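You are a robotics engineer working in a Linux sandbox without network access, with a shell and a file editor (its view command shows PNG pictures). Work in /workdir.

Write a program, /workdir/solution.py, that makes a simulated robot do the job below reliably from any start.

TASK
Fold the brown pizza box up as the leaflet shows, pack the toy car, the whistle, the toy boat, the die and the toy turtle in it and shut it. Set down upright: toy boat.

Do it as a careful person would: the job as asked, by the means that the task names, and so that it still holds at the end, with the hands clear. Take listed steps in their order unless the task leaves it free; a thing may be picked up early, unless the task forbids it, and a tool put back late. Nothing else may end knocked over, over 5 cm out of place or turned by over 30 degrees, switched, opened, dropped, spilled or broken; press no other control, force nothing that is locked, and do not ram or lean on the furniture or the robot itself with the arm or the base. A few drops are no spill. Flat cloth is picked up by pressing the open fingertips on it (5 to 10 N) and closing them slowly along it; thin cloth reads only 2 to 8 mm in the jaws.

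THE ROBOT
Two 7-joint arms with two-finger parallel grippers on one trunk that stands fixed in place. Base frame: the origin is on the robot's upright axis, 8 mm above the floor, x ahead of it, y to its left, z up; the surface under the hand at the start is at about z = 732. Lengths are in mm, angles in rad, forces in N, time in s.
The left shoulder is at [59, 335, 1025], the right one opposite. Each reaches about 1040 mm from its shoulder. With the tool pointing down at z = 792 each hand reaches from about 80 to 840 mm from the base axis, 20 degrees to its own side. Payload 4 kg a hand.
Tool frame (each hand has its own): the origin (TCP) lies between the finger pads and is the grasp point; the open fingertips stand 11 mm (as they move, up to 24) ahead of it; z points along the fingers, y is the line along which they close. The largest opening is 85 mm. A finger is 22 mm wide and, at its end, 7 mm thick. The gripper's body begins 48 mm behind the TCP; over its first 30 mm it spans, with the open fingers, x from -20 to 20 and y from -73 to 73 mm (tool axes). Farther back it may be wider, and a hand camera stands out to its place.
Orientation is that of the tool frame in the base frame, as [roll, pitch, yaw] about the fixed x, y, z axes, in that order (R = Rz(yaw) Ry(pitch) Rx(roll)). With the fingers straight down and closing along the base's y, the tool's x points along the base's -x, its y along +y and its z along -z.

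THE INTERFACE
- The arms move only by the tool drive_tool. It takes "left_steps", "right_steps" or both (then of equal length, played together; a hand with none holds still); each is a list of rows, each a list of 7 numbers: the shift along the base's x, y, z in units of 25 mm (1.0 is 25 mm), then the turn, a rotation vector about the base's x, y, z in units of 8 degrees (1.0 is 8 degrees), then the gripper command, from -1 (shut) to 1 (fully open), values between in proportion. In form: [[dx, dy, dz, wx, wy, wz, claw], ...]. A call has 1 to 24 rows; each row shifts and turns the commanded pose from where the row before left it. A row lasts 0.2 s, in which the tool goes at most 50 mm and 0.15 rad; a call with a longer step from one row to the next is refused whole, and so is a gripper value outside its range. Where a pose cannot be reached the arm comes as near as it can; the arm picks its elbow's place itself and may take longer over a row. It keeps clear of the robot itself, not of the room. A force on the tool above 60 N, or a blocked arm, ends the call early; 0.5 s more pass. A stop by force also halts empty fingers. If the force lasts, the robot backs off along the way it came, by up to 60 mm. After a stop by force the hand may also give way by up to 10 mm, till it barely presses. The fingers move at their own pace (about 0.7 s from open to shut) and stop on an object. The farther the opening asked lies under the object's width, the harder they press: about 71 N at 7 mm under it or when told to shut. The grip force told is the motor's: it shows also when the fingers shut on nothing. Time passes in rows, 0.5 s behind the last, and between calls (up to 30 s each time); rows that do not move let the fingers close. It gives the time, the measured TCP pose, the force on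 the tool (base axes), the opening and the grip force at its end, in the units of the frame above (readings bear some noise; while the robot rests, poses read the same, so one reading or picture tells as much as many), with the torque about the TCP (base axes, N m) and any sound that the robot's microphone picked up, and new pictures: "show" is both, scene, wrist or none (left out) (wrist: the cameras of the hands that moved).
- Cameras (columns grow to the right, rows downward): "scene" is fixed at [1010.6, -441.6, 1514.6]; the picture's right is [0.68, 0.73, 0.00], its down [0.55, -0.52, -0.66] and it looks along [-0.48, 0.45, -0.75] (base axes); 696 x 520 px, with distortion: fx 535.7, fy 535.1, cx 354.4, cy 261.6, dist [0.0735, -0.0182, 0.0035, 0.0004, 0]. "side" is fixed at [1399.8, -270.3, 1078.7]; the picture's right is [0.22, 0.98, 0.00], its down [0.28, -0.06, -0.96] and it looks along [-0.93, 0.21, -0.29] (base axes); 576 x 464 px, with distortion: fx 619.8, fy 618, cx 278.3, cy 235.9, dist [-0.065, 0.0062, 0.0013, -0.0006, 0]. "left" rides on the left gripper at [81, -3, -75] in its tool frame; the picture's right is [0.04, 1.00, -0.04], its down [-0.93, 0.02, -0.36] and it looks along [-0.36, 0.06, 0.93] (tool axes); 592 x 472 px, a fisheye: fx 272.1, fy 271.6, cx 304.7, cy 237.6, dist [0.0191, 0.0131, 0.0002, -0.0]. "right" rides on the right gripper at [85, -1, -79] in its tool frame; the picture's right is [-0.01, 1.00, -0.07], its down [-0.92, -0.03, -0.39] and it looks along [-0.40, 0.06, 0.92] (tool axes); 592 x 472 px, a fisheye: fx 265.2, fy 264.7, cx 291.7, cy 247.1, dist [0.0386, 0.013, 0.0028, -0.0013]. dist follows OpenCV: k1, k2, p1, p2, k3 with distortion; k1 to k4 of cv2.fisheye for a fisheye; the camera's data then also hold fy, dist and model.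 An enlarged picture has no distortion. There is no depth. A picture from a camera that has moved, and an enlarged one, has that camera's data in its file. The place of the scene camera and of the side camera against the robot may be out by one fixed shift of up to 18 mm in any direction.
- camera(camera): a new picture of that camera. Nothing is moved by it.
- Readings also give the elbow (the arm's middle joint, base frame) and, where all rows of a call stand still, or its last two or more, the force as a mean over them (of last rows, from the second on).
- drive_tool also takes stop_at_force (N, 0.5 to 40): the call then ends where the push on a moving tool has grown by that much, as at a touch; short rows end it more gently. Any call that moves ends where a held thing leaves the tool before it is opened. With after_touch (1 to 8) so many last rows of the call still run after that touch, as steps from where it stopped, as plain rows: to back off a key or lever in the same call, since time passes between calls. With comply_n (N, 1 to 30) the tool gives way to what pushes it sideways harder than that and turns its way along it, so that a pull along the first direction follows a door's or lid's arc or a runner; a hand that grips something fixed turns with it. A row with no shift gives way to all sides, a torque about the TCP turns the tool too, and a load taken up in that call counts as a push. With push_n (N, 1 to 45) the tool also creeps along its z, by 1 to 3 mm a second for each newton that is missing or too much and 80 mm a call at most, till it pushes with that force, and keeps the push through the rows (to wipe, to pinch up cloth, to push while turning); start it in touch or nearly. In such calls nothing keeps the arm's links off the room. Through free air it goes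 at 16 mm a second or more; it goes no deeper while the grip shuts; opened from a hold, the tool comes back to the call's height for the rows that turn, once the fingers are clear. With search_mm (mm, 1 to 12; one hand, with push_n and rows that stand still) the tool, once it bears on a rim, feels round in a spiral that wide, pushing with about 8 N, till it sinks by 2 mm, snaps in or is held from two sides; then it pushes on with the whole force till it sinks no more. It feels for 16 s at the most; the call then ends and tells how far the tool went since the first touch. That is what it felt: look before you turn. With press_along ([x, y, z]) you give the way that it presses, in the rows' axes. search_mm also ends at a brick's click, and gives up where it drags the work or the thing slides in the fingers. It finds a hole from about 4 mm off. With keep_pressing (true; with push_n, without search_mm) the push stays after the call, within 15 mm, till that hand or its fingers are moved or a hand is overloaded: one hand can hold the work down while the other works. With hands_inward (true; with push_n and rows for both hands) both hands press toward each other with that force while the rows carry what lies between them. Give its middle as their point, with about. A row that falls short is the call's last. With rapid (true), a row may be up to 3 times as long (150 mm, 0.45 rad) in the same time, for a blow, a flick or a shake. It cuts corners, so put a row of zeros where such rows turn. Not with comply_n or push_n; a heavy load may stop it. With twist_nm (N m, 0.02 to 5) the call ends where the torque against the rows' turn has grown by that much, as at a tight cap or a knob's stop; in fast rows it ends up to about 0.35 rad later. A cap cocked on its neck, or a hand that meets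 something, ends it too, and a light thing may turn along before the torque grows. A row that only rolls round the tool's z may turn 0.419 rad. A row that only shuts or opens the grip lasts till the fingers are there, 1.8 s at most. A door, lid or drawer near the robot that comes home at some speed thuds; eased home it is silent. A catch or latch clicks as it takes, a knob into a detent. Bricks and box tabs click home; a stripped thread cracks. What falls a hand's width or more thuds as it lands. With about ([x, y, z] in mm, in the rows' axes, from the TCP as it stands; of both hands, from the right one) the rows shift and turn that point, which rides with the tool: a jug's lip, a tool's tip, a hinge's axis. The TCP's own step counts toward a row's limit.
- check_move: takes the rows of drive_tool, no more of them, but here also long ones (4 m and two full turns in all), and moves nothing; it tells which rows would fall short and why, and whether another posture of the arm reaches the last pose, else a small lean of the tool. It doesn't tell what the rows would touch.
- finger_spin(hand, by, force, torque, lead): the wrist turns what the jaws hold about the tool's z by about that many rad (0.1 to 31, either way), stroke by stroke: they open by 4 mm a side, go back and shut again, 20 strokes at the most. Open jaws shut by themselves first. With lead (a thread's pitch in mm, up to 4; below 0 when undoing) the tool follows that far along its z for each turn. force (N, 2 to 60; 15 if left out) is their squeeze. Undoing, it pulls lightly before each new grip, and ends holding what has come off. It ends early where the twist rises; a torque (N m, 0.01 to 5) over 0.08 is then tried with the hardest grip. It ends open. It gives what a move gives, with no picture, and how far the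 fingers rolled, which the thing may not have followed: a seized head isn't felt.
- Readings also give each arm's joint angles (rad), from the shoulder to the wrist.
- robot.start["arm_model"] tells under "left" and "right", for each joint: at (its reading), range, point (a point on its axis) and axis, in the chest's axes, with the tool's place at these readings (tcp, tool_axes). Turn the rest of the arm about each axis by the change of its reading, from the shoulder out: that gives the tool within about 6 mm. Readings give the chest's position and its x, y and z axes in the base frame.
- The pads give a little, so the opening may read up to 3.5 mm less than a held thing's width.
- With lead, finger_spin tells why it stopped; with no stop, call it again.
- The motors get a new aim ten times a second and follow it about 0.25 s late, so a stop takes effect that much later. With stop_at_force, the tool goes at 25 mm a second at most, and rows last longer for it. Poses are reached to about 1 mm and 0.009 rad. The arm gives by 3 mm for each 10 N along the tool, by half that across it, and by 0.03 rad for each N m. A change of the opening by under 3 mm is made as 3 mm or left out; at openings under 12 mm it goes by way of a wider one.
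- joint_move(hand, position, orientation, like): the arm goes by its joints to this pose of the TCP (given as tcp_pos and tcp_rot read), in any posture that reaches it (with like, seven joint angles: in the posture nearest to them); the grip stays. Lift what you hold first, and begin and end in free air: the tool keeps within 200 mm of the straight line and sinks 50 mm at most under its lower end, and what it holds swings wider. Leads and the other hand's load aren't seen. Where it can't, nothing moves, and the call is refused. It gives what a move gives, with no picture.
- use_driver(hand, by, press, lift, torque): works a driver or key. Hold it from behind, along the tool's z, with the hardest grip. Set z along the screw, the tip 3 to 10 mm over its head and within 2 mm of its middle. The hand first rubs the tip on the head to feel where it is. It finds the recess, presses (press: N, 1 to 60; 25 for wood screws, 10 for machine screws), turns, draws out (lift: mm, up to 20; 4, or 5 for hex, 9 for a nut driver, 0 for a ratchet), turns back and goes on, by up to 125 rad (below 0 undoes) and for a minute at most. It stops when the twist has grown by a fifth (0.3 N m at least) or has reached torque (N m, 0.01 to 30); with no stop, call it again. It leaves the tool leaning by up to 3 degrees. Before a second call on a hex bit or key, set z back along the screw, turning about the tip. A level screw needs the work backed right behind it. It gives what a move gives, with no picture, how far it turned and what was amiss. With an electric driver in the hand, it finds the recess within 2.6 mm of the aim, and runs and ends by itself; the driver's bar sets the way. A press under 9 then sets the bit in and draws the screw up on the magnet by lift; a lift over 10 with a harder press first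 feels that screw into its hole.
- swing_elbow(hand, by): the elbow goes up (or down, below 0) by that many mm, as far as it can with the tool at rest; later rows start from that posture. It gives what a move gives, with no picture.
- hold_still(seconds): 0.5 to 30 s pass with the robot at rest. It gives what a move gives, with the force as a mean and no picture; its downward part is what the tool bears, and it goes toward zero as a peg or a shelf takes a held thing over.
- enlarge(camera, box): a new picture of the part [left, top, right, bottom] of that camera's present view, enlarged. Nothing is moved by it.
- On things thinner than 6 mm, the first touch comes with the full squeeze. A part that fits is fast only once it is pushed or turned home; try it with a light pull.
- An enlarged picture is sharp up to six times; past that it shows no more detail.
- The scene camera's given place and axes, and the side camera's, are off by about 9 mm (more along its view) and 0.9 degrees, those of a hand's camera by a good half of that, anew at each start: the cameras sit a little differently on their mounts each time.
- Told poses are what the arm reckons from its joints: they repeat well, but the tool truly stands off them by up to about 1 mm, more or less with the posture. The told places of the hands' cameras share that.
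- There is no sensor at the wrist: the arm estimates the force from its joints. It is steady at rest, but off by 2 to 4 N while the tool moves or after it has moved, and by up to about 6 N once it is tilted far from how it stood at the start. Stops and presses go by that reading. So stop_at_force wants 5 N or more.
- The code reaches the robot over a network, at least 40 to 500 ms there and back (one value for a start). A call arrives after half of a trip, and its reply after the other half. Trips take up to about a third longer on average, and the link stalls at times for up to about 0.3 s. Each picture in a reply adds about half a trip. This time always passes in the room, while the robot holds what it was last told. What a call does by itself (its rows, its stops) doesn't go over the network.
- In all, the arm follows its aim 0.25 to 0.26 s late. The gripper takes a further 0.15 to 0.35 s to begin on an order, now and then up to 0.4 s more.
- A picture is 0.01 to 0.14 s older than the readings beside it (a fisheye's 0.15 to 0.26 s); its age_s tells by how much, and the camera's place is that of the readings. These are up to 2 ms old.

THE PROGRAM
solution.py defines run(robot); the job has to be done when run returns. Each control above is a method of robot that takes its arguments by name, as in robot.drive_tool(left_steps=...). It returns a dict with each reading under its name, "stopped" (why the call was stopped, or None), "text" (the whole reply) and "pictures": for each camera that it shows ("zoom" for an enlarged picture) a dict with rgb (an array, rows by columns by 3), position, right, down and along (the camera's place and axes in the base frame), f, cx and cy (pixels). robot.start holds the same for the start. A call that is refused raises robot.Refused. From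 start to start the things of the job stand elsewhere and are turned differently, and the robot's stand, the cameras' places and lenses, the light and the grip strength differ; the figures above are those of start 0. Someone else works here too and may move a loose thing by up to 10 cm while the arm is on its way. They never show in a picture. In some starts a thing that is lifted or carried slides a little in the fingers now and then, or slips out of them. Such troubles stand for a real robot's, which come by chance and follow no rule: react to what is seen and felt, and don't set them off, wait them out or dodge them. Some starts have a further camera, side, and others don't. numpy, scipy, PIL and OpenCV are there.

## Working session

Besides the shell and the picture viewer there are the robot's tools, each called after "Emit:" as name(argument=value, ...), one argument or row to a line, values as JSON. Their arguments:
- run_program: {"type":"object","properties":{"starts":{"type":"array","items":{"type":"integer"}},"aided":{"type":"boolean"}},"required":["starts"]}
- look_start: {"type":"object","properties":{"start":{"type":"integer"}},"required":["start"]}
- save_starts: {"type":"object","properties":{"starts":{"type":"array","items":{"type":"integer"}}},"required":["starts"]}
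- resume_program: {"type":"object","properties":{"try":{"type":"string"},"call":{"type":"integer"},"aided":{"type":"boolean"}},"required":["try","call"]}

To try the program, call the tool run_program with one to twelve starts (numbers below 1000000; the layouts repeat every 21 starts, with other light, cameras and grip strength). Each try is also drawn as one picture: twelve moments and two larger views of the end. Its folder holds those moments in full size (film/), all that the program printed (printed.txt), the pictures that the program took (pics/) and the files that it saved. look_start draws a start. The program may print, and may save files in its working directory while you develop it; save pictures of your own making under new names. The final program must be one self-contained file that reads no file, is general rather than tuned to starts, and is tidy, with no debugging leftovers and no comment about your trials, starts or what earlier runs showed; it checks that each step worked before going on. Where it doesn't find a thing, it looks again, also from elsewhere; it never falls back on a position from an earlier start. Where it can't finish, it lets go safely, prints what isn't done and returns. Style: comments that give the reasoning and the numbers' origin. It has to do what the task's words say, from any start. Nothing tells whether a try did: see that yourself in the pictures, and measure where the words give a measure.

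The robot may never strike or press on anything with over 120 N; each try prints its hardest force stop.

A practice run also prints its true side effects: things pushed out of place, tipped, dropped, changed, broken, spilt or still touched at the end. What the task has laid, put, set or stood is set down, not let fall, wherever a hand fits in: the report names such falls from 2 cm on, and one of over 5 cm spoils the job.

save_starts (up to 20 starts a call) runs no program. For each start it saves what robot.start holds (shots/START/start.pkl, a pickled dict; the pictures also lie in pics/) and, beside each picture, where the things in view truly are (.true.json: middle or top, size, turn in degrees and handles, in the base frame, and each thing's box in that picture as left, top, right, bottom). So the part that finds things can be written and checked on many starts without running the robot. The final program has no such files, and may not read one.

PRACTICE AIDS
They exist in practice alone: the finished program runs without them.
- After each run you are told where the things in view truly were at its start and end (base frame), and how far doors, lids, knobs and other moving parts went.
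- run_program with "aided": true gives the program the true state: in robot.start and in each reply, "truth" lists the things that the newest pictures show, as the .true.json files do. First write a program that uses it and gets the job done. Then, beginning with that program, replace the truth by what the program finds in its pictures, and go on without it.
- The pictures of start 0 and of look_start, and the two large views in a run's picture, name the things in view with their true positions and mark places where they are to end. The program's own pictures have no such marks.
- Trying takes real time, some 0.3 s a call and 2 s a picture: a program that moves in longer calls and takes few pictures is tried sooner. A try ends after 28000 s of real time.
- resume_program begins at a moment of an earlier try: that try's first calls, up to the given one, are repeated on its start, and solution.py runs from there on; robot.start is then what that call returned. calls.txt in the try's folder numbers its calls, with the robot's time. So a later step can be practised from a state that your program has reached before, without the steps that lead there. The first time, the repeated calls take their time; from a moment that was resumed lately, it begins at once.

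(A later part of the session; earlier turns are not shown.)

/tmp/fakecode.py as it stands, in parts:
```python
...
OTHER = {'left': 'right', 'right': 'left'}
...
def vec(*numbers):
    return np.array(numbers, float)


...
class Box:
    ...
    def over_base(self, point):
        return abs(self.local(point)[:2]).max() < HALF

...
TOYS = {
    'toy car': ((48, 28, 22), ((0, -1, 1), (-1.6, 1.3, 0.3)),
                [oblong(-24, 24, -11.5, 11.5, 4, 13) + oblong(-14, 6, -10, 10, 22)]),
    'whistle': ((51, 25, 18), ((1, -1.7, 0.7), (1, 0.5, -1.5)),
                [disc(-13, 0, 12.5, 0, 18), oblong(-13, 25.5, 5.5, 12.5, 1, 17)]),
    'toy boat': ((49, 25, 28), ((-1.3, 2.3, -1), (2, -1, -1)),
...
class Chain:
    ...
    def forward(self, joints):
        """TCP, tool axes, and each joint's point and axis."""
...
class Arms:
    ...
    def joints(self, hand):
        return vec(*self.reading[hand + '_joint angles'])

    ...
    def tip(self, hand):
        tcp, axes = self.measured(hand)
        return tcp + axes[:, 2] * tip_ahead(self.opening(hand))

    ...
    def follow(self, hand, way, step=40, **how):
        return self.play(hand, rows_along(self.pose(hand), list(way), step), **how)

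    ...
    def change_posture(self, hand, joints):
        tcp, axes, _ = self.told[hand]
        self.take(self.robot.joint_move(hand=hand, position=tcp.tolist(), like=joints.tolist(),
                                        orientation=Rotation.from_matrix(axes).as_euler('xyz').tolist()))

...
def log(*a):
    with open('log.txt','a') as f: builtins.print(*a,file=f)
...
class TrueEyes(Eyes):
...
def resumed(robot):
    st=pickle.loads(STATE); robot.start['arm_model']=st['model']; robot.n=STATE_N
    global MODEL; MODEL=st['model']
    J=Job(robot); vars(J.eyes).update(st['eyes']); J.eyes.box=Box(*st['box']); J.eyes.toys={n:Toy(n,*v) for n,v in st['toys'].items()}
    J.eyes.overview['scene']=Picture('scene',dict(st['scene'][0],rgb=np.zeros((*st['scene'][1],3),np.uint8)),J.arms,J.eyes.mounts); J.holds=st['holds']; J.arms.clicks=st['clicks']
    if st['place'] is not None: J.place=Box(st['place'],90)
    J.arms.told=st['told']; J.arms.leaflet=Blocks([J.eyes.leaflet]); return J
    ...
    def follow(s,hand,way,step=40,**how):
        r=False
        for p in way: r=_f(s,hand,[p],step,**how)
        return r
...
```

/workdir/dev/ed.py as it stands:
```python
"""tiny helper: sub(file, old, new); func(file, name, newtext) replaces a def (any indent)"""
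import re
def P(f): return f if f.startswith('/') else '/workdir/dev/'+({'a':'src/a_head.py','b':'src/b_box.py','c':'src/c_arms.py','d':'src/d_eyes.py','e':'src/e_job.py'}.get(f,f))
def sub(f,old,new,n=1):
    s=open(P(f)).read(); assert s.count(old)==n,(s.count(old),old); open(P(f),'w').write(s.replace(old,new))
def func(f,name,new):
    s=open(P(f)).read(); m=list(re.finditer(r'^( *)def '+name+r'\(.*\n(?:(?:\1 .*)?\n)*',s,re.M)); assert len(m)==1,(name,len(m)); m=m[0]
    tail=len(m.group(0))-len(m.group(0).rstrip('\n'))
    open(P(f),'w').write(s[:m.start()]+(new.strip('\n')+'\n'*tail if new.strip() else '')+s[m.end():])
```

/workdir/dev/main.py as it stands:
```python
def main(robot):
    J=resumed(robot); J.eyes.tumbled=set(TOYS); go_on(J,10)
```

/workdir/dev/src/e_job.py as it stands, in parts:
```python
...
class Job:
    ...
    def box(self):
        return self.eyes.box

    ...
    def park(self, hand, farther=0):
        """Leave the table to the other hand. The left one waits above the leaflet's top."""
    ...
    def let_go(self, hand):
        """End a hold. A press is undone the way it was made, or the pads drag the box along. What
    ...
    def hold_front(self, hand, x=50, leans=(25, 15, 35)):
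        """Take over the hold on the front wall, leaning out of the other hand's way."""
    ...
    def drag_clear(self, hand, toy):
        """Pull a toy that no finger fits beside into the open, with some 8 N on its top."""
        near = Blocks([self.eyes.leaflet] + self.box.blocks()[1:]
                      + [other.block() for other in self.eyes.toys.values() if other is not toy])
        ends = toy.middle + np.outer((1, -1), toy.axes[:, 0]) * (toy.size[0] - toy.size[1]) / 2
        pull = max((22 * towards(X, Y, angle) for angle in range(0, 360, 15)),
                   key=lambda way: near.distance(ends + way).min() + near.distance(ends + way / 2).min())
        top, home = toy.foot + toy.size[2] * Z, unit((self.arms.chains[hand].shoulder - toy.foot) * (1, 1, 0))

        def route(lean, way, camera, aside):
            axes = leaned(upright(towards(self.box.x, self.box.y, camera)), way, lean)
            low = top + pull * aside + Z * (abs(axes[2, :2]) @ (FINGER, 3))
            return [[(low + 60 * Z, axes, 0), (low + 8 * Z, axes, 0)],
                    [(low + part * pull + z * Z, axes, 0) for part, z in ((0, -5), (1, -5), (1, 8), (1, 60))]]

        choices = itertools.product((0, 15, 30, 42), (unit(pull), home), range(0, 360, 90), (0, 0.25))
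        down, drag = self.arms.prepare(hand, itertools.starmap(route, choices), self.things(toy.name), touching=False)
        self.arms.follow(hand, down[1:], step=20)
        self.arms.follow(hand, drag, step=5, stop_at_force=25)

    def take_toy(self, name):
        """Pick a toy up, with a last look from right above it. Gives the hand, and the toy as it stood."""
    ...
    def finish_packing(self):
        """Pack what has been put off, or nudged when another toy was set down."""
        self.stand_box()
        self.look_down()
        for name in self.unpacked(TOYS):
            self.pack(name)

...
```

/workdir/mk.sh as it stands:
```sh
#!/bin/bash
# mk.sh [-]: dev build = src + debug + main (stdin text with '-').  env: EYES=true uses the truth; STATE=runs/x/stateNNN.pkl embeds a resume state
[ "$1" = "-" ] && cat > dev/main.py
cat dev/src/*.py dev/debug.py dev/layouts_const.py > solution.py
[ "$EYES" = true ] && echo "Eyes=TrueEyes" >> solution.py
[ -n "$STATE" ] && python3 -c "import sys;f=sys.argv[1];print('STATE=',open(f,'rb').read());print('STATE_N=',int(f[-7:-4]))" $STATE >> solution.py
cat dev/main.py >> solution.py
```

Emit:
resume_program(
  try="068_start2024",
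  call=656,
  aided=true,
)

```text
start 2024: the program ran to its end; ended at 1490 s after 191 calls; force stops 0; side effects: none; picture: runs/069_start2024/film.png
truly, at the start (base frame, mm): brown pizza box middle [544.0, -66.0, 742.0], turned 106.0 degrees; toy car middle [341.0, 80.0, 752.0], turned -85.0 degrees; brown pizza box inside top [543.0, -67.0, 744.0], turned 106.0 degrees; whistle middle [834.0, -15.0, 750.0], turned 14.0 degrees; toy boat middle [738.0, 101.0, 754.0], turned -169.0 degrees; die middle [765.0, -60.0, 752.0], turned 90.0 degrees; toy turtle middle [505.0, 74.0, 751.0], turned -162.0 degrees; brown pizza box left back ear middle [476.0, -193.0, 742.0], turned to 0.0 degrees (shut 90.0, open 0.0); brown pizza box left side middle [573.0, -164.0, 742.0], turned to 0.0 degrees (shut 90.0, open 0.0); brown pizza box back wall middle [446.0, -95.0, 742.0], turned to -0.0 degrees (shut 90.0, open 0.0); brown pizza box left lid wing middle [377.0, -212.0, 742.0], turned to 0.0 degrees (shut 90.0, open 0.0); brown pizza box left front ear middle [673.0, -135.0, 742.0], turned to -0.0 degrees (shut 90.0, open 0.0); box leaflet middle [646.0, 258.0, 873.0], turned 5.0 degrees; brown pizza box lid middle [353.0, -123.0, 742.0], turned to -0.0 degrees (shut 90.0, open 0.0); brown pizza box front wall middle [643.0, -37.0, 742.0], turned to -0.0 degrees (shut 90.0, open 0.0); brown pizza box right back ear middle [418.0, 3.0, 742.0], turned to 0.0 degrees (shut 90.0, open 0.0)
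truly, at the end (base frame, mm): brown pizza box middle [597.0, -88.0, 742.0], turned 91.0 degrees; toy car middle [627.0, -130.0, 758.0], turned -180.0 degrees; brown pizza box inside top [595.0, -88.0, 744.0], turned 91.0 degrees; whistle middle [556.0, -45.0, 755.0], turned 2.0 degrees; toy boat middle [632.0, -47.0, 757.0], turned -178.0 degrees; die middle [592.0, -89.0, 755.0], turned 91.0 degrees; toy turtle middle [554.0, -116.0, 754.0], turned 179.0 degrees; box leaflet middle [646.0, 258.0, 873.0], turned 5.0 degrees; brown pizza box left back ear middle [519.0, -147.0, 763.0], turned to 89.4 degrees (shut 90.0, open 0.0); folded orange t-shirt middle [459.0, 472.0, 772.0], turned 96.0 degrees; brown pizza box left side middle [598.0, -169.0, 763.0], turned to 89.4 degrees (shut 90.0, open 0.0); brown pizza box left lid wing middle [593.0, -163.0, 766.0], turned to 95.6 degrees (shut 90.0, open 0.0); folded orange t-shirt middle [450.0, 467.0, 751.0], turned 94.0 degrees; brown pizza box back wall middle [514.0, -89.0, 763.0], turned to 87.1 degrees (shut 90.0, open 0.0); brown pizza box lid middle [590.0, -88.0, 781.0], turned to 94.5 degrees (shut 90.0, open 0.0)
truly, parts that move: brown pizza box left back ear turns from 90 (shut) to 0 (open) degrees: 0 at the start, 0 to 90.1 on the way, 89.4 at the end; brown pizza box left side turns from 90 (shut) to 0 (open) degrees: 0 at the start, 0 to 89.4 on the way, 89.4 at the end; brown pizza box back wall turns from 90 (shut) to 0 (open) degrees: -0 at the start, -0 to 90.5 on the way, 87.1 at the end; brown pizza box left lid wing turns from 90 (shut) to 0 (open) degrees: 0 at the start, 0 to 96.2 on the way, 95.6 at the end; brown pizza box left front ear turns from 90 (shut) to 0 (open) degrees: -0 at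 the start, -0 to 89.5 on the way, 89.5 at the end; brown pizza box lid turns from 90 (shut) to 0 (open) degrees: -0 at the start, -0.7 to 94.5 on the way, 94.5 at the end; brown pizza box front wall turns from 90 (shut) to 0 (open) degrees: -0 at the start, -0 to 90.3 on the way, 89.4 at the end; brown pizza box right back ear turns from 90 (shut) to 0 (open) degrees: 0 at the start, 0 to 89.9 on the way, 89.3 at the end
```

```bash
cd /workdir; grep -E "RETRY|TOYS|plan grasp|FAILED|!|drag_clear" runs/069_start2024/log.txt | sed -E 's/err \[[^]]*\] F/F/; s/ box\[.*//' | cut -c1-230 | head -50
```

```text
TOYS 666 1127s cpu8   car[ 625. -137.] 180 r90 err[ 2. -0.] 1 t90 stle[553. -51.] 0 r-90 err[1. 0.] -1 t90 boat[639. -56.] 272 r-90 err[-1. -1.] -1 t90 die[587. -95.] 84 err[0. 1.] -6 t0 rtle[ 549. -121.] 176 r180 err[ 0. -0.] -2 
TOYS 670 1138s cpu1  boat[639. -57.] 272 r-90 err[-1. -2.] -1 t90 s0.81 
   plan grasp boat right inf score 20 cpu 0
   plan FAILED take_toy<pack_toy right the right hand has no clear way
  [672] drag_clear<take_toy r [ 37.8 -48.3  87.2] F [-0.3  0.1 -0.6] oF [1. 0. 0.] g 0.0
   plan drag_clear<take_toy right score 20 rank 1 rows 24 swing 0 cpu 0.0
  [673] drag_clear<take_toy r [ 36.8 -48.3  35.4] F [0.4 0.6 0. ] oF [ 1. -0.  0.] g 0.0
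  [674] drag_clear<take_toy r [ 15.5 -42.6  86.7] F [ 0.6  0.3 -1.2] oF [1. 0. 1.] g 0.0
RETRY pack_toy ('toy boat',) the right hand has no clear way pack_toy:2018 > take_toy:1998
TOYS 684 1169s cpu3  boat[633. -77.] 268 r-90 err[-1. -1.] -5 t90 s0.84 
TOYS 688 1174s cpu3  boat[633. -77.] 268 r-90 err[-1. -1.] -5 t90 s0.86 
   plan grasp boat right inf score 20 cpu 0
   plan FAILED take_toy<pack_toy right the right hand has no clear way
  [690] drag_clear<take_toy r [ 37.3 -49.1  88.3] F [-0.3 -0.   0.9] oF [ 1. -1.  1.] g 0.0
   plan drag_clear<take_toy right score 20 rank 1 rows 23 swing 0 cpu 0.1
  [691] drag_clear<take_toy r [ 36.6 -49.6  36.7] F [-0.2  0.7  0.1] oF [ 1. -2.  1.] g 0.0
  [692] drag_clear<take_toy r [ 16.9 -40.   89. ] F [-0.2  0.3 -1.6] oF [ 1. -2.  1.] g 0.0
RETRY pack_toy ('toy boat',) the right hand has no clear way pack_toy:2018 > take_toy:1998
TOYS 702 1207s cpu1  boat[622. -95.] 268 r-90 err[-1. -1.] -5 t90 s0.86 
TOYS 724 1238s cpu2  boat[638. -57.] 268 r-90 err[-1. -2.] -6 t90 s0.81 
   plan grasp boat right -158 score 20 cpu 0
TOYS 730 1247s cpu2  boat[638. -56.] 272 r-90 err[-1. -1.] -2 t90 s0.85 
TOYS 750 1279s cpu2  boat[629.  76.] 268 err[ 0. -0.] -1 t0 s0.86 
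RETRY pack_toy ('toy boat',) it did not come out right 
TOYS 760 1292s cpu2  boat[629.  78.] 84 r-90 err[0. 2.] -5 t0 s0.72 
TOYS 764 1297s cpu2  boat[629.  78.] 84 r-90 err[0. 2.] -5 t0 s0.72 
   plan grasp boat left -167 score 20 cpu 0
TOYS 771 1309s cpu1  boat[630.  75.] 268 err[ 1. -1.] -1 t0 s0.86 
   plan grasp boat right 0 score 20 cpu 0
TOYS 777 1322s cpu2  boat[630.  76.] 276 err[ 1. -0.] 7 t0 s0.80 
TOYS 797 1352s cpu2  boat[627. -49.] 184 err[ 0. -0.] 2 t0 s0.89 
   ! stopped in row 4 (right hand): the held thing left the tool; the commanded pose is now the measured one
TOYS 843 1482s cpu3   car[ 627. -132.] 181 err[ 0. -2.] 1 t90 stle[501. -69.] 12 r180 err[-55. -24.] 10 t90 boat[627. -49.] 184 err[-5. -2.] 2 t0 die[588. -91.] 85 err[-4. -2.] -6 t0 rtle[ 551. -117.] 177 err[-3. -1.] -2 t180 s0.0
```

```bash
cd /workdir/dev; python3 - <<'E'
from ed import *
sub('e','''        """Pull a toy that no finger fits beside into the open, with some 8 N on its top."""
''','''        """Pull a toy that no finger fits beside into the open, with some 8 N on its top. The box
        would come along with a toy that lies in it, so it is held."""
        if self.box.over_base(toy.foot):
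            self.hold_front(OTHER[hand], 52, (40, 34))
''')
sub('e','''        self.arms.follow(hand, drag, step=5, stop_at_force=25)
''','''        self.arms.follow(hand, drag, step=5, stop_at_force=25)
        self.let_go(OTHER[hand])
''')
E
cd ..; sed -n '/def hold_front/,/def settle/p' dev/src/e_job.py; STATE=runs/068_start2024/state656.pkl ./mk.sh - <<'E'
def main(robot):
    J=resumed(robot); J.eyes.tumbled=set(TOYS); J.finish_packing(); A=J.arms
    J.park('left'); J.park('right'); q=A.joints('right'); w=vec(0,0,0,0,np.pi*np.sign(q[4]),2*q[5],0); log('FLIP',q)
    for part in np.linspace(1/9,1,9):
        A.told['right']=*A.chains['right'].forward(q-part*w)[:2],0; A.change_posture('right',q-part*w); log('FLIP',A.joints('right'),A.tip('right'))
    J.park('right'); log('FLIP back',A.joints('right'),A.tip('right'))
E
```

```text
    def hold_front(self, hand, x=50, leans=(25, 15, 35)):
        """Take over the hold on the front wall, leaning out of the other hand's way."""
        def route(lean, camera):
            box, (side, out) = self.box, self.own_side(hand)
            axes = leaned(upright(camera * out), out, lean)
            return [[(box(side * x, FRONT, z), axes, 36)] for z in (80, 10 + lean / 2)]

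        if hand not in self.holds:
            _, down = self.approach(self.start, hand, route, leans, (1, -1), crowded=True)
            self.arms.follow(hand, down, step=20)
            self.pinch(hand, 7, 12, 'the front wall')
            self.holds[hand] = 'front', down[0]
        self.let_go(OTHER[hand])

    def settle(self, hand):
```

Emit:
resume_program(
  try="068_start2024",
  call=656,
  aided=true,
)

```text
start 2024: the program ran to its end; ended at 1256 s after 69 calls; force stops 0; side effects: none; picture: runs/070_start2024/film.png
truly, at the start (base frame, mm): brown pizza box middle [544.0, -66.0, 742.0], turned 106.0 degrees; toy car middle [341.0, 80.0, 752.0], turned -85.0 degrees; brown pizza box inside top [543.0, -67.0, 744.0], turned 106.0 degrees; whistle middle [834.0, -15.0, 750.0], turned 14.0 degrees; toy boat middle [738.0, 101.0, 754.0], turned -169.0 degrees; die middle [765.0, -60.0, 752.0], turned 90.0 degrees; toy turtle middle [505.0, 74.0, 751.0], turned -162.0 degrees; brown pizza box left back ear middle [476.0, -193.0, 742.0], turned to 0.0 degrees (shut 90.0, open 0.0); brown pizza box left side middle [573.0, -164.0, 742.0], turned to 0.0 degrees (shut 90.0, open 0.0); brown pizza box back wall middle [446.0, -95.0, 742.0], turned to -0.0 degrees (shut 90.0, open 0.0); brown pizza box left lid wing middle [377.0, -212.0, 742.0], turned to 0.0 degrees (shut 90.0, open 0.0); brown pizza box left front ear middle [673.0, -135.0, 742.0], turned to -0.0 degrees (shut 90.0, open 0.0); box leaflet middle [646.0, 258.0, 873.0], turned 5.0 degrees; brown pizza box lid middle [353.0, -123.0, 742.0], turned to -0.0 degrees (shut 90.0, open 0.0); brown pizza box front wall middle [643.0, -37.0, 742.0], turned to -0.0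 degrees (shut 90.0, open 0.0); brown pizza box right back ear middle [418.0, 3.0, 742.0], turned to 0.0 degrees (shut 90.0, open 0.0)
truly, at the end (base frame, mm): brown pizza box middle [593.0, -93.0, 742.0], turned 89.0 degrees; toy car middle [624.0, -137.0, 758.0], turned 179.0 degrees; brown pizza box inside top [592.0, -93.0, 744.0], turned 89.0 degrees; whistle middle [554.0, -50.0, 755.0], turned 1.0 degrees; toy boat middle [618.0, -53.0, 757.0], turned -104.0 degrees; die middle [589.0, -95.0, 755.0], turned 89.0 degrees; toy turtle middle [549.0, -121.0, 754.0], turned 178.0 degrees; brown pizza box left lid wing middle [426.0, -167.0, 829.0], turned to 96.2 degrees (shut 90.0, open 0.0); box leaflet middle [646.0, 258.0, 873.0], turned 5.0 degrees; brown pizza box lid flap middle [363.0, -91.0, 879.0], turned to 63.5 degrees (shut 90.0, open 0.0); brown pizza box left back ear middle [515.0, -151.0, 763.0], turned to 89.9 degrees (shut 90.0, open 0.0); folded orange t-shirt middle [459.0, 472.0, 772.0], turned 96.0 degrees; brown pizza box left side middle [593.0, -176.0, 763.0], turned to 88.6 degrees (shut 90.0, open 0.0); brown pizza box right lid wing middle [428.0, -16.0, 829.0], turned to 96.4 degrees (shut 90.0, open 0.0); brown pizza box lid middle [420.0, -92.0, 815.0], turned to -0.7 degrees (shut 90.0, open 0.0); folded orange t-shirt middle [450.0, 467.0, 751.0], turned 94.0 degrees
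truly, parts that move: brown pizza box left back ear turns from 90 (shut) to 0 (open) degrees: 0 at the start, 0 to 90 on the way, 89.9 at the end; brown pizza box left side turns from 90 (shut) to 0 (open) degrees: 0 at the start, 0 to 88.6 on the way, 88.6 at the end; brown pizza box back wall turns from 90 (shut) to 0 (open) degrees: -0 at the start, -0 to 39.5 on the way, 39 at the end; brown pizza box left lid wing turns from 90 (shut) to 0 (open) degrees: 0 at the start, 0 to 96.2 on the way, 96.2 at the end; brown pizza box left front ear turns from 90 (shut) to 0 (open) degrees: -0 at the start, -0 to 89.5 on the way, 89.5 at the end; brown pizza box lid turns from 90 (shut) to 0 (open) degrees: -0 at the start, -0.7 to -0 on the way, -0.7 at the end; brown pizza box front wall turns from 90 (shut) to 0 (open) degrees: -0 at the start, -0 to 89.7 on the way, 89.4 at the end; brown pizza box right back ear turns from 90 (shut) to 0 (open) degrees: 0 at the start, 0 to 89.7 on the way, 89.7 at the end
```

```bash
cd /workdir; grep -E "RETRY|TOYS|plan grasp|FAILED|!|drag_clear|FLIP|STUCK" runs/070_start2024/log.txt | sed -E 's/err \[[^]]*\] F/F/; s/ box\[.*//' | cut -c1-200 | head -50
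```

```text
TOYS 666 1127s cpu8   car[ 628. -138.] 180 r90 err[ 5. -1.] 1 t90 stle[553. -51.] 0 r-90 err[ 1. -0.] -1 t90 boat[639. -57.] 268 r-90 err[-1. -2.] -5 t90 die[587. -96.] 84 err[ 0. -0.] -6 t0 rtle[ 549
TOYS 670 1138s cpu1  boat[639. -56.] 272 r-90 err[-1. -1.] -1 t90 s0.82 
   plan grasp boat right inf score 20 cpu 0
   plan FAILED take_toy<pack_toy right the right hand has no clear way
  [672] hold_front<drag_clear l [ 51.8 -79.2  80.2] F [-0.5  0.7  4.3] oF [ 1. -1.  1.] g 35.9
   plan hold_front<drag_clear left score 20 rank 1 rows 12 swing 0 cpu 0.0
  [677] hold_front<drag_clear l [ 49.7 -79.5  29.2] F [-1.8 -0.6  3.3] oF [ 1. -1.  1.] g 35.9
  [680] drag_clear<take_toy r [ 37.7 -47.1  92.4] F [1.6 0.4 2.4] oF [-1. -0.  4.] g 0.0
   plan drag_clear<take_toy right score -4 rank 59 rows 6 swing 1 cpu 4.8
  [681] drag_clear<take_toy r [ 37.8 -47.4  40.7] F [1.8 2.1 1.2] oF [-1.  0.  3.] g 0.0
  [682] drag_clear<take_toy r [ 37.5 -25.   92.5] F [1.6 0.6 0.2] oF [-1. -1.  3.] g 0.0
RETRY pack_toy ('toy boat',) the right hand has no clear way pack_toy:2022 > take_toy:2002
TOYS 695 1187s cpu5  boat[618. -55.] 256 err[ 0. -2.] 0 t0 s0.90 
FLIP [-0.2  0.3 -0.   1.7  0.   1.2 -1.3]
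FLIP [-0.2  0.3  0.   1.7 -0.3  1.  -1.3] [ 564.9 -355.  1017.1]
FLIP [-0.3  0.3 -0.   1.7 -0.7  0.7 -1.4] [ 667.1 -335.6 1084. ]
FLIP [-0.3  0.3 -0.   1.7 -1.   0.4 -1.4] [ 736.5 -373.9 1156.8]
FLIP [-0.3  0.3 -0.   1.7 -1.4  0.1 -1.3] [ 761.5 -451.6 1203.2]
FLIP [-0.3  0.3 -0.   1.7 -1.7 -0.1 -1.3] [ 740.1 -539.5 1202.8]
FLIP [-0.2  0.3 -0.   1.7 -2.1 -0.4 -1.3] [ 682.6 -597.4 1156.9]
FLIP [-0.2  0.3 -0.   1.7 -2.4 -0.7 -1.4] [ 603.5 -599.  1084.1]
FLIP [-0.3  0.3 -0.   1.7 -2.8 -1.  -1.3] [ 520.8 -536.7 1017.6]
FLIP [-0.5  0.3 -0.3  1.7 -3.1 -1.2 -1.4] [ 449.9 -423.3  989.9]
FLIP back [-0.8  0.3 -0.7  1.7  0.2  1.2 -1.6] [ 449.9 -422.7  989.3]
```

```bash
cd /workdir; : > dev/main.py; ./mk.sh
```

```text
(no output)
```

Emit:
run_program(
  starts=[3003,3006,3008,3017,3018,3019,3020,3022,3023,3015,3005,3011],
)

```text
start 3003: the program ran to its end; ended at 851 s after 538 calls; force stops 0; side effects: none; picture: runs/071_start3003/film.png
truly, at the start (base frame, mm): brown pizza box middle [591.0, -122.0, 734.0], turned -78.0 degrees; toy car middle [408.0, 23.0, 744.0], turned -171.0 degrees; brown pizza box inside top [593.0, -121.0, 735.0], turned -78.0 degrees; whistle middle [519.0, 70.0, 741.0], turned 77.0 degrees; toy boat middle [868.0, 29.0, 747.0], turned -173.0 degrees; die middle [858.0, 90.0, 744.0], turned -82.0 degrees; toy turtle middle [662.0, 74.0, 742.0], turned 25.0 degrees; brown pizza box right front ear middle [510.0, -242.0, 734.0], turned to -0.0 degrees (shut 90.0, open 0.0); brown pizza box inner wall middle [445.0, -152.0, 734.0], turned to 0.0 degrees (shut 90.0, open 0.0); brown pizza box wall top middle [468.0, -147.0, 734.0], turned to 0.0 degrees (shut 90.0, open 0.0); brown pizza box front wall middle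 [491.0, -142.0, 734.0], turned to -0.0 degrees (shut 90.0, open 0.0); brown pizza box right side middle [612.0, -222.0, 734.0], turned to 0.0 degrees (shut 90.0, open 0.0); brown pizza box left front ear middle [469.0, -43.0, 734.0], turned to -0.0 degrees (shut 90.0, open 0.0); box leaflet middle [669.0, 223.0, 865.0], turned -2.0 degrees; brown pizza box right back ear middle [712.0, -201.0, 734.0], turned to 0.0 degrees (shut 90.0, open 0.0); brown pizza box left side middle [571.0, -22.0, 734.0], turned to 0.0 degrees (shut 90.0, open 0.0)
truly, at the end (base frame, mm): brown pizza box middle [589.0, -131.0, 734.0], turned 90.0 degrees; toy car middle [542.0, -95.0, 747.0], turned -179.0 degrees; brown pizza box inside top [587.0, -131.0, 735.0], turned 90.0 degrees; whistle middle [617.0, -91.0, 744.0], turned 0.0 degrees; toy boat middle [542.0, -170.0, 750.0], turned 92.0 degrees; die middle [580.0, -122.0, 747.0], turned -2.0 degrees; toy turtle middle [621.0, -171.0, 745.0], turned 2.0 degrees; brown pizza box left back ear middle [511.0, -190.0, 754.0], turned to 89.3 degrees (shut 90.0, open 0.0); box leaflet middle [669.0, 223.0, 865.0], turned -2.0 degrees; brown pizza box left lid wing middle [585.0, -208.0, 757.0], turned to 91.3 degrees (shut 90.0, open 0.0); brown pizza box left side middle [590.0, -213.0, 754.0], turned to 89.7 degrees (shut 90.0, open 0.0); folded orange t-shirt middle [537.0, 466.0, 763.0], turned 89.0 degrees; brown pizza box back wall middle [506.0, -132.0, 754.0], turned to 87.1 degrees (shut 90.0, open 0.0); brown pizza box lid middle [582.0, -132.0, 772.0], turned to 94.7 degrees (shut 90.0, open 0.0); folded orange t-shirt middle [527.0, 462.0, 742.0], turned 87.0 degrees; brown pizza box left front ear middle [668.0, -187.0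, 754.0], turned to 89.5 degrees (shut 90.0, open 0.0)
truly, parts that move: brown pizza box right front ear turns from 90 (shut) to 0 (open) degrees: -0 at the start, -27.3 to 153.3 on the way, 89.5 at the end; brown pizza box inner wall turns from 90 (shut) to 0 (open) degrees: 0 at the start, 0 to 108.5 on the way, 99 at the end; brown pizza box wall top turns from 90 (shut) to 0 (open) degrees: 0 at the start, 0 to 90.4 on the way, 79.9 at the end; brown pizza box front wall turns from 90 (shut) to 0 (open) degrees: -0 at the start, -0 to 90.7 on the way, 89.4 at the end; brown pizza box right side turns from 90 (shut) to 0 (open) degrees: 0 at the start, 0 to 145.7 on the way, 88.7 at the end; brown pizza box left front ear turns from 90 (shut) to 0 (open) degrees: -0 at the start, -14.3 to 152.5 on the way, 89.5 at the end; brown pizza box right back ear turns from 90 (shut) to 0 (open) degrees: 0 at the start, -27.3 to 157.5 on the way, 90.1 at the end; brown pizza box left side turns from 90 (shut) to 0 (open) degrees: 0 at the start, 0 to 141.1 on the way, 89.7 at the end

start 3006: the program ran to its end; ended at 1078 s after 574 calls; force stops 0; side effects: none; picture: runs/071_start3006/film.png
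truly, at the start (base frame, mm): brown pizza box middle [528.0, -80.0, 750.0], turned -105.0 degrees; toy car middle [490.0, 94.0, 760.0], turned -154.0 degrees; brown pizza box inside top [530.0, -81.0, 752.0], turned -105.0 degrees; whistle middle [646.0, 83.0, 758.0], turned 57.0 degrees; toy boat middle [911.0, -16.0, 764.0], turned 14.0 degrees; die middle [598.0, 99.0, 760.0], turned 92.0 degrees; toy turtle middle [738.0, 46.0, 758.0], turned 178.0 degrees; brown pizza box right back ear middle [601.0, -204.0, 750.0], turned to 0.0 degrees (shut 90.0, open 0.0); brown pizza box right side middle [502.0, -179.0, 750.0], turned to 0.0 degrees (shut 90.0, open 0.0); brown pizza box right lid wing middle [700.0, -221.0, 750.0], turned to 0.0 degrees (shut 90.0, open 0.0); brown pizza box back wall middle [627.0, -106.0, 750.0], turned to -0.0 degrees (shut 90.0, open 0.0); brown pizza box right front ear middle [402.0, -153.0, 750.0], turned to -0.0 degrees (shut 90.0, open 0.0); box leaflet middle [691.0, 226.0, 881.0], turned -6.0 degrees; brown pizza box lid middle [721.0, -131.0, 750.0], turned to 0.0 degrees (shut 90.0, open 0.0); brown pizza box front wall middle [429.0, -54.0, 750.0], turned to -0.0 degrees (shut 90.0, open 0.0); brown pizza box wall top middle [406.0, -48.0, 750.0], turned to 0.0 degrees (shut 90.0, open 0.0)
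truly, at the end (base frame, mm): brown pizza box middle [589.0, -107.0, 750.0], turned 90.0 degrees; toy car middle [544.0, -72.0, 763.0], turned 180.0 degrees; brown pizza box inside top [587.0, -107.0, 752.0], turned 90.0 degrees; whistle middle [617.0, -65.0, 761.0], turned 1.0 degrees; toy boat middle [545.0, -138.0, 767.0], turned 0.0 degrees; die middle [582.0, -99.0, 763.0], turned -88.0 degrees; toy turtle middle [619.0, -148.0, 761.0], turned -178.0 degrees; brown pizza box left back ear middle [511.0, -166.0, 771.0], turned to 89.3 degrees (shut 90.0, open 0.0); brown pizza box left side middle [589.0, -189.0, 771.0], turned to 89.8 degrees (shut 90.0, open 0.0); brown pizza box left lid wing middle [584.0, -184.0, 773.0], turned to 92.4 degrees (shut 90.0, open 0.0); box leaflet middle [691.0, 226.0, 881.0], turned -6.0 degrees; brown pizza box back wall middle [506.0, -108.0, 771.0], turned to 87.1 degrees (shut 90.0, open 0.0); folded orange t-shirt middle [563.0, 477.0, 780.0], turned 86.0 degrees; brown pizza box lid middle [582.0, -107.0, 788.0], turned to 95.0 degrees (shut 90.0, open 0.0); folded orange t-shirt middle [553.0, 474.0, 759.0], turned 83.0 degrees; brown pizza box left front ear middle [667.0, -163.0, 771.0], turned to 89.5 degrees (shut 90.0, open 0.0)
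truly, parts that move: brown pizza box right back ear turns from 90 (shut) to 0 (open) degrees: 0 at the start, -26.7 to 158.6 on the way, 89.7 at the end; brown pizza box right side turns from 90 (shut) to 0 (open) degrees: 0 at the start, 0 to 145.5 on the way, 88.7 at the end; brown pizza box right lid wing turns from 90 (shut) to 0 (open) degrees: 0 at the start, -0.3 to 162.4 on the way, 95.3 at the end; brown pizza box back wall turns from 90 (shut) to 0 (open) degrees: -0 at the start, -1.3 to 90.6 on the way, 87.1 at the end; brown pizza box right front ear turns from 90 (shut) to 0 (open) degrees: -0 at the start, -26.7 to 156.6 on the way, 89.5 at the end; brown pizza box lid turns from 90 (shut) to 0 (open) degrees: 0 at the start, -0.5 to 95 on the way, 95 at the end; brown pizza box front wall turns from 90 (shut) to 0 (open) degrees: -0 at the start, -0 to 90.6 on the way, 89.4 at the end; brown pizza box wall top turns from 90 (shut) to 0 (open) degrees: 0 at the start, 0 to 91.4 on the way, 79.1 at the end

start 3008: the program ran to its end; ended at 814 s after 513 calls; force stops 0; side effects: none; picture: runs/071_start3008/film.png
truly, at the start (base frame, mm): brown pizza box middle [468.0, -203.0, 732.0], turned -84.0 degrees; toy car middle [454.0, -9.0, 741.0], turned 2.0 degrees; brown pizza box inside top [469.0, -203.0, 734.0], turned -84.0 degrees; whistle middle [342.0, -9.0, 740.0], turned -40.0 degrees; toy boat middle [597.0, -15.0, 745.0], turned 54.0 degrees; die middle [840.0, -137.0, 743.0], turned 82.0 degrees; toy turtle middle [740.0, -20.0, 740.0], turned 75.0 degrees; brown pizza box right back ear middle [579.0, -294.0, 732.0], turned to 0.0 degrees (shut 90.0, open 0.0); brown pizza box right side middle [478.0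, -304.0, 732.0], turned to 0.0 degrees (shut 90.0, open 0.0); brown pizza box back wall middle [569.0, -192.0, 732.0], turned to -0.0 degrees (shut 90.0, open 0.0); brown pizza box right lid wing middle [678.0, -274.0, 732.0], turned to 0.0 degrees (shut 90.0, open 0.0); brown pizza box lid middle [666.0, -182.0, 732.0], turned to 0.0 degrees (shut 90.0, open 0.0); brown pizza box right front ear middle [375.0, -315.0, 732.0], turned to -0.0 degrees (shut 90.0, open 0.0); brown pizza box front wall middle [366.0, -214.0, 732.0], turned to -0.0 degrees (shut 90.0, open 0.0); brown pizza box left back ear middle [558.0, -91.0, 732.0], turned to 0.0 degrees (shut 90.0, open 0.0); brown pizza box left side middle [457.0, -101.0, 732.0], turned to 0.0 degrees (shut 90.0, open 0.0)
truly, at the end (base frame, mm): brown pizza box middle [569.0, -217.0, 732.0], turned 90.0 degrees; toy car middle [611.0, -172.0, 744.0], turned -90.0 degrees; brown pizza box inside top [568.0, -217.0, 734.0], turned 90.0 degrees; whistle middle [528.0, -175.0, 743.0], turned -1.0 degrees; toy boat middle [528.0, -258.0, 748.0], turned -1.0 degrees; die middle [563.0, -213.0, 746.0], turned 0.0 degrees; toy turtle middle [603.0, -256.0, 743.0], turned 3.0 degrees; box leaflet middle [628.0, 134.0, 864.0], turned -1.0 degrees; brown pizza box left back ear middle [491.0, -275.0, 753.0], turned to 89.3 degrees (shut 90.0, open 0.0); brown pizza box left side middle [569.0, -299.0, 753.0], turned to 89.8 degrees (shut 90.0, open 0.0); brown pizza box left lid wing middle [564.0, -294.0, 755.0], turned to 90.8 degrees (shut 90.0, open 0.0); folded orange t-shirt middle [494.0, 376.0, 762.0], turned 90.0 degrees; folded orange t-shirt middle [483.0, 372.0, 741.0], turned 87.0 degrees; brown pizza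 box back wall middle [487.0, -217.0, 753.0], turned to 87.0 degrees (shut 90.0, open 0.0); brown pizza box lid middle [562.0, -217.0, 771.0], turned to 94.6 degrees (shut 90.0, open 0.0); brown pizza box left front ear middle [647.0, -273.0, 753.0], turned to 89.5 degrees (shut 90.0, open 0.0)
truly, parts that move: brown pizza box right back ear turns from 90 (shut) to 0 (open) degrees: 0 at the start, -25.4 to 156.9 on the way, 89.7 at the end; brown pizza box right side turns from 90 (shut) to 0 (open) degrees: 0 at the start, 0 to 145 on the way, 89.1 at the end; brown pizza box back wall turns from 90 (shut) to 0 (open) degrees: -0 at the start, -1.4 to 90.5 on the way, 87 at the end; brown pizza box right lid wing turns from 90 (shut) to 0 (open) degrees: 0 at the start, 0 to 156.6 on the way, 91.7 at the end; brown pizza box lid turns from 90 (shut) to 0 (open) degrees: 0 at the start, -0.9 to 94.6 on the way, 94.6 at the end; brown pizza box right front ear turns from 90 (shut) to 0 (open) degrees: -0 at the start, -25.4 to 152.4 on the way, 89.5 at the end; brown pizza box front wall turns from 90 (shut) to 0 (open) degrees: -0 at the start, -0 to 90.7 on the way, 89.3 at the end; brown pizza box left back ear turns from 90 (shut) to 0 (open) degrees: 0 at the start, -21.7 to 157.5 on the way, 89.3 at the end

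start 3017: the program ran to its end; ended at 876 s after 518 calls; force stops 0; side effects: none; picture: runs/071_start3017/film.png
truly, at the start (base frame, mm): brown pizza box middle [635.0, -112.0, 732.0], turned -135.0 degrees; toy car middle [436.0, 84.0, 741.0], turned -156.0 degrees; brown pizza box inside top [637.0, -113.0, 733.0], turned -135.0 degrees; whistle middle [434.0, -15.0, 740.0], turned 35.0 degrees; toy boat middle [642.0, 99.0, 745.0], turned -47.0 degrees; die middle [712.0, 69.0, 742.0], turned 39.0 degrees; toy turtle middle [547.0, 86.0, 741.0], turned -79.0 degrees; box leaflet middle [685.0, 232.0, 863.0], turned -6.0 degrees; brown pizza box inner wall middle [530.0, -5.0, 732.0], turned to 0.0 degrees (shut 90.0, open 0.0); brown pizza box left front ear middle [635.0, 34.0, 732.0], turned to -0.0 degrees (shut 90.0, open 0.0); brown pizza box wall top middle [546.0, -22.0, 732.0], turned to -0.0 degrees (shut 90.0, open 0.0); brown pizza box right side middle [563.0, -184.0, 732.0], turned to 0.0 degrees (shut 90.0, open 0.0); brown pizza box front wall middle [563.0, -39.0, 732.0], turned to -0.0 degrees (shut 90.0, open 0.0); brown pizza box right front ear middle [490.0, -110.0, 732.0], turned to -0.0 degrees (shut 90.0, open 0.0); brown pizza box right back ear middle [635.0, -256.0, 732.0], turned to 0.0 degrees (shut 90.0, open 0.0); brown pizza box left side middle [708.0, -40.0, 732.0], turned to 0.0 degrees (shut 90.0, open 0.0)
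truly, at the end (base frame, mm): brown pizza box middle [581.0, -151.0, 732.0], turned 90.0 degrees; toy car middle [535.0, -116.0, 744.0], turned -179.0 degrees; brown pizza box inside top [579.0, -151.0, 733.0], turned 90.0 degrees; whistle middle [611.0, -123.0, 743.0], turned 2.0 degrees; toy boat middle [537.0, -192.0, 748.0], turned -1.0 degrees; die middle [564.0, -155.0, 745.0], turned 90.0 degrees; toy turtle middle [614.0, -190.0, 744.0], turned 2.0 degrees; brown pizza box left back ear middle [503.0, -209.0, 752.0], turned to 89.3 degrees (shut 90.0, open 0.0); brown pizza box left lid wing middle [576.0, -228.0, 755.0], turned to 91.0 degrees (shut 90.0, open 0.0); brown pizza box left side middle [581.0, -233.0, 752.0], turned to 89.8 degrees (shut 90.0, open 0.0); box leaflet middle [685.0, 232.0, 863.0], turned -6.0 degrees; brown pizza box back wall middle [498.0, -151.0, 752.0], turned to 87.1 degrees (shut 90.0, open 0.0); brown pizza box lid middle [574.0, -151.0, 771.0], turned to 94.4 degrees (shut 90.0, open 0.0); brown pizza box left front ear middle [660.0, -207.0, 752.0], turned to 89.5 degrees (shut 90.0, open 0.0); folded orange t-shirt middle [553.0, 480.0, 761.0], turned 86.0 degrees
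truly, parts that move: brown pizza box inner wall turns from 90 (shut) to 0 (open) degrees: 0 at the start, 0 to 109.5 on the way, 100.8 at the end; brown pizza box left front ear turns from 90 (shut) to 0 (open) degrees: -0 at the start, -18 to 150 on the way, 89.5 at the end; brown pizza box wall top turns from 90 (shut) to 0 (open) degrees: -0 at the start, -0 to 90.6 on the way, 78 at the end; brown pizza box right side turns from 90 (shut) to 0 (open) degrees: 0 at the start, 0 to 142.5 on the way, 88.7 at the end; brown pizza box front wall turns from 90 (shut) to 0 (open) degrees: -0 at the start, -0 to 90.6 on the way, 89.4 at the end; brown pizza box right front ear turns from 90 (shut) to 0 (open) degrees: -0 at the start, -18.5 to 154.2 on the way, 89.5 at the end; brown pizza box right back ear turns from 90 (shut) to 0 (open) degrees: 0 at the start, -18.5 to 157.9 on the way, 90.2 at the end; brown pizza box left side turns from 90 (shut) to 0 (open) degrees: 0 at the start, 0 to 142.3 on the way, 89.8 at the end

start 3018: the program ran to its end; ended at 810 s after 513 calls; force stops 0; side effects: none; picture: runs/071_start3018/film.png
truly, at the start (base frame, mm): brown pizza box middle [493.0, -131.0, 734.0], turned -94.0 degrees; toy car middle [826.0, 65.0, 744.0], turned 2.0 degrees; brown pizza box inside top [495.0, -132.0, 735.0], turned -94.0 degrees; whistle middle [664.0, 77.0, 741.0], turned -170.0 degrees; toy boat middle [327.0, 68.0, 747.0], turned 131.0 degrees; die middle [749.0, -5.0, 744.0], turned 121.0 degrees; toy turtle middle [869.0, -64.0, 743.0], turned 143.0 degrees; box leaflet middle [678.0, 214.0, 865.0], turned -4.0 degrees; brown pizza box left side middle [500.0, -30.0, 734.0], turned to 0.0 degrees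 (shut 90.0, open 0.0); brown pizza box right side middle [486.0, -233.0, 734.0], turned to 0.0 degrees (shut 90.0, open 0.0); brown pizza box left back ear middle [602.0, -37.0, 734.0], turned to 0.0 degrees (shut 90.0, open 0.0); brown pizza box left front ear middle [397.0, -22.0, 734.0], turned to -0.0 degrees (shut 90.0, open 0.0); brown pizza box right back ear middle [587.0, -240.0, 734.0], turned to 0.0 degrees (shut 90.0, open 0.0); brown pizza box right front ear middle [382.0, -226.0, 734.0], turned to -0.0 degrees (shut 90.0, open 0.0); brown pizza box back wall middle [595.0, -139.0, 734.0], turned to -0.0 degrees (shut 90.0, open 0.0); brown pizza box front wall middle [391.0, -124.0, 734.0], turned to -0.0 degrees (shut 90.0, open 0.0)
truly, at the end (base frame, mm): brown pizza box middle [583.0, -139.0, 734.0], turned 90.0 degrees; toy car middle [619.0, -110.0, 747.0], turned -7.0 degrees; brown pizza box inside top [581.0, -139.0, 735.0], turned 90.0 degrees; whistle middle [540.0, -97.0, 744.0], turned 157.0 degrees; toy boat middle [538.0, -182.0, 750.0], turned 1.0 degrees; die middle [568.0, -142.0, 747.0], turned 180.0 degrees; toy turtle middle [612.0, -184.0, 746.0], turned 73.0 degrees; brown pizza box left back ear middle [504.0, -197.0, 754.0], turned to 89.3 degrees (shut 90.0, open 0.0); brown pizza box left side middle [582.0, -221.0, 754.0], turned to 89.5 degrees (shut 90.0, open 0.0); brown pizza box left lid wing middle [577.0, -216.0, 756.0], turned to 90.0 degrees (shut 90.0, open 0.0); box leaflet middle [678.0, 214.0, 865.0], turned -4.0 degrees; folded orange t-shirt middle [493.0, 458.0, 763.0], turned 89.0 degrees; folded orange t-shirt middle [482.0, 454.0, 742.0], turned 87.0 degrees; brown pizza box back wall middle [500.0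, -139.0, 754.0], turned to 87.1 degrees (shut 90.0, open 0.0); brown pizza box lid middle [576.0, -139.0, 772.0], turned to 94.9 degrees (shut 90.0, open 0.0); brown pizza box left front ear middle [661.0, -196.0, 754.0], turned to 89.5 degrees (shut 90.0, open 0.0)
truly, parts that move: brown pizza box left side turns from 90 (shut) to 0 (open) degrees: 0 at the start, 0 to 143.2 on the way, 89.5 at the end; brown pizza box right side turns from 90 (shut) to 0 (open) degrees: 0 at the start, 0 to 146.4 on the way, 88.8 at the end; brown pizza box left back ear turns from 90 (shut) to 0 (open) degrees: 0 at the start, -20.5 to 160.4 on the way, 89.3 at the end; brown pizza box left front ear turns from 90 (shut) to 0 (open) degrees: -0 at the start, -20.5 to 154.8 on the way, 89.5 at the end; brown pizza box right back ear turns from 90 (shut) to 0 (open) degrees: 0 at the start, -27.9 to 159.3 on the way, 89.4 at the end; brown pizza box right front ear turns from 90 (shut) to 0 (open) degrees: -0 at the start, -27.9 to 153 on the way, 89.5 at the end; brown pizza box back wall turns from 90 (shut) to 0 (open) degrees: -0 at the start, -1.4 to 90.6 on the way, 87.1 at the end; brown pizza box front wall turns from 90 (shut) to 0 (open) degrees: -0 at the start, -0 to 90.7 on the way, 89.3 at the end

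start 3019: the program ran to its end; ended at 991 s after 597 calls; force stops 0; side effects: none; picture: runs/071_start3019/film.png
truly, at the start (base frame, mm): brown pizza box middle [579.0, 30.0, 750.0], turned -82.0 degrees; toy car middle [397.0, 208.0, 761.0], turned 41.0 degrees; brown pizza box inside top [581.0, 31.0, 752.0], turned -82.0 degrees; whistle middle [307.0, 90.0, 759.0], turned -20.0 degrees; toy boat middle [809.0, 264.0, 762.0], turned -13.0 degrees; die middle [737.0, 219.0, 762.0], turned -6.0 degrees; toy turtle middle [535.0, 212.0, 758.0], turned 105.0 degrees; box leaflet middle [545.0, 377.0, 882.0], turned 3.0 degrees; brown pizza box inner wall middle [431.0, 10.0, 750.0], turned to 0.0 degrees (shut 90.0, open 0.0); brown pizza box wall top middle [454.0, 13.0, 750.0], turned to 0.0 degrees (shut 90.0, open 0.0); brown pizza box front wall middle [478.0, 16.0, 750.0], turned to -0.0 degrees (shut 90.0, open 0.0); brown pizza box right front ear middle [490.0, -85.0, 750.0], turned to -0.0 degrees (shut 90.0, open 0.0); brown pizza box left side middle [565.0, 132.0, 750.0], turned to 0.0 degrees (shut 90.0, open 0.0); brown pizza box left front ear middle [462.0, 117.0, 750.0], turned to -0.0 degrees (shut 90.0, open 0.0); brown pizza box left back ear middle [666.0, 145.0, 750.0], turned to 0.0 degrees (shut 90.0, open 0.0); brown pizza box right side middle [593.0, -71.0, 750.0], turned to 0.0 degrees (shut 90.0, open 0.0)
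truly, at the end (base frame, mm): brown pizza box middle [570.0, 21.0, 750.0], turned 90.0 degrees; toy car middle [528.0, 62.0, 764.0], turned 0.0 degrees; brown pizza box inside top [569.0, 21.0, 752.0], turned 90.0 degrees; whistle middle [596.0, 60.0, 762.0], turned 3.0 degrees; toy boat middle [598.0, -17.0, 765.0], turned 1.0 degrees; die middle [563.0, 28.0, 765.0], turned 0.0 degrees; toy turtle middle [524.0, -14.0, 761.0], turned 177.0 degrees; box leaflet middle [545.0, 377.0, 882.0], turned 3.0 degrees; brown pizza box left back ear middle [492.0, -38.0, 771.0], turned to 89.3 degrees (shut 90.0, open 0.0); brown pizza box left side middle [570.0, -61.0, 771.0], turned to 89.5 degrees (shut 90.0, open 0.0); brown pizza box left lid wing middle [566.0, -55.0, 773.0], turned to 93.2 degrees (shut 90.0, open 0.0); folded orange t-shirt middle [373.0, 600.0, 780.0], turned 96.0 degrees; folded orange t-shirt middle [363.0, 595.0, 759.0], turned 93.0 degrees; brown pizza box back wall middle [488.0, 21.0, 771.0], turned to 87.3 degrees (shut 90.0, open 0.0); brown pizza box lid middle [564.0, 21.0, 789.0], turned to 94.7 degrees (shut 90.0, open 0.0); brown pizza box left front ear middle [649.0, -35.0, 771.0], turned to 89.5 degrees (shut 90.0, open 0.0)
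truly, parts that move: brown pizza box inner wall turns from 90 (shut) to 0 (open) degrees: 0 at the start, 0 to 108.5 on the way, 96.3 at the end; brown pizza box wall top turns from 90 (shut) to 0 (open) degrees: 0 at the start, 0 to 98.3 on the way, 82.7 at the end; brown pizza box front wall turns from 90 (shut) to 0 (open) degrees: -0 at the start, -0 to 90.7 on the way, 89.3 at the end; brown pizza box right front ear turns from 90 (shut) to 0 (open) degrees: -0 at the start, -27.9 to 149.6 on the way, 89.5 at the end; brown pizza box left side turns from 90 (shut) to 0 (open) degrees: 0 at the start, 0 to 143.4 on the way, 89.5 at the end; brown pizza box left front ear turns from 90 (shut) to 0 (open) degrees: -0 at the start, -21.1 to 154.8 on the way, 89.5 at the end; brown pizza box left back ear turns from 90 (shut) to 0 (open) degrees: 0 at the start, -21 to 159.9 on the way, 89.3 at the end; brown pizza box right side turns from 90 (shut) to 0 (open) degrees: 0 at the start, 0 to 146.3 on the way, 88.8 at the end

start 3020: the program ran to its end; ended at 789 s after 505 calls; force stops 0; side effects: none; picture: runs/071_start3020/film.png
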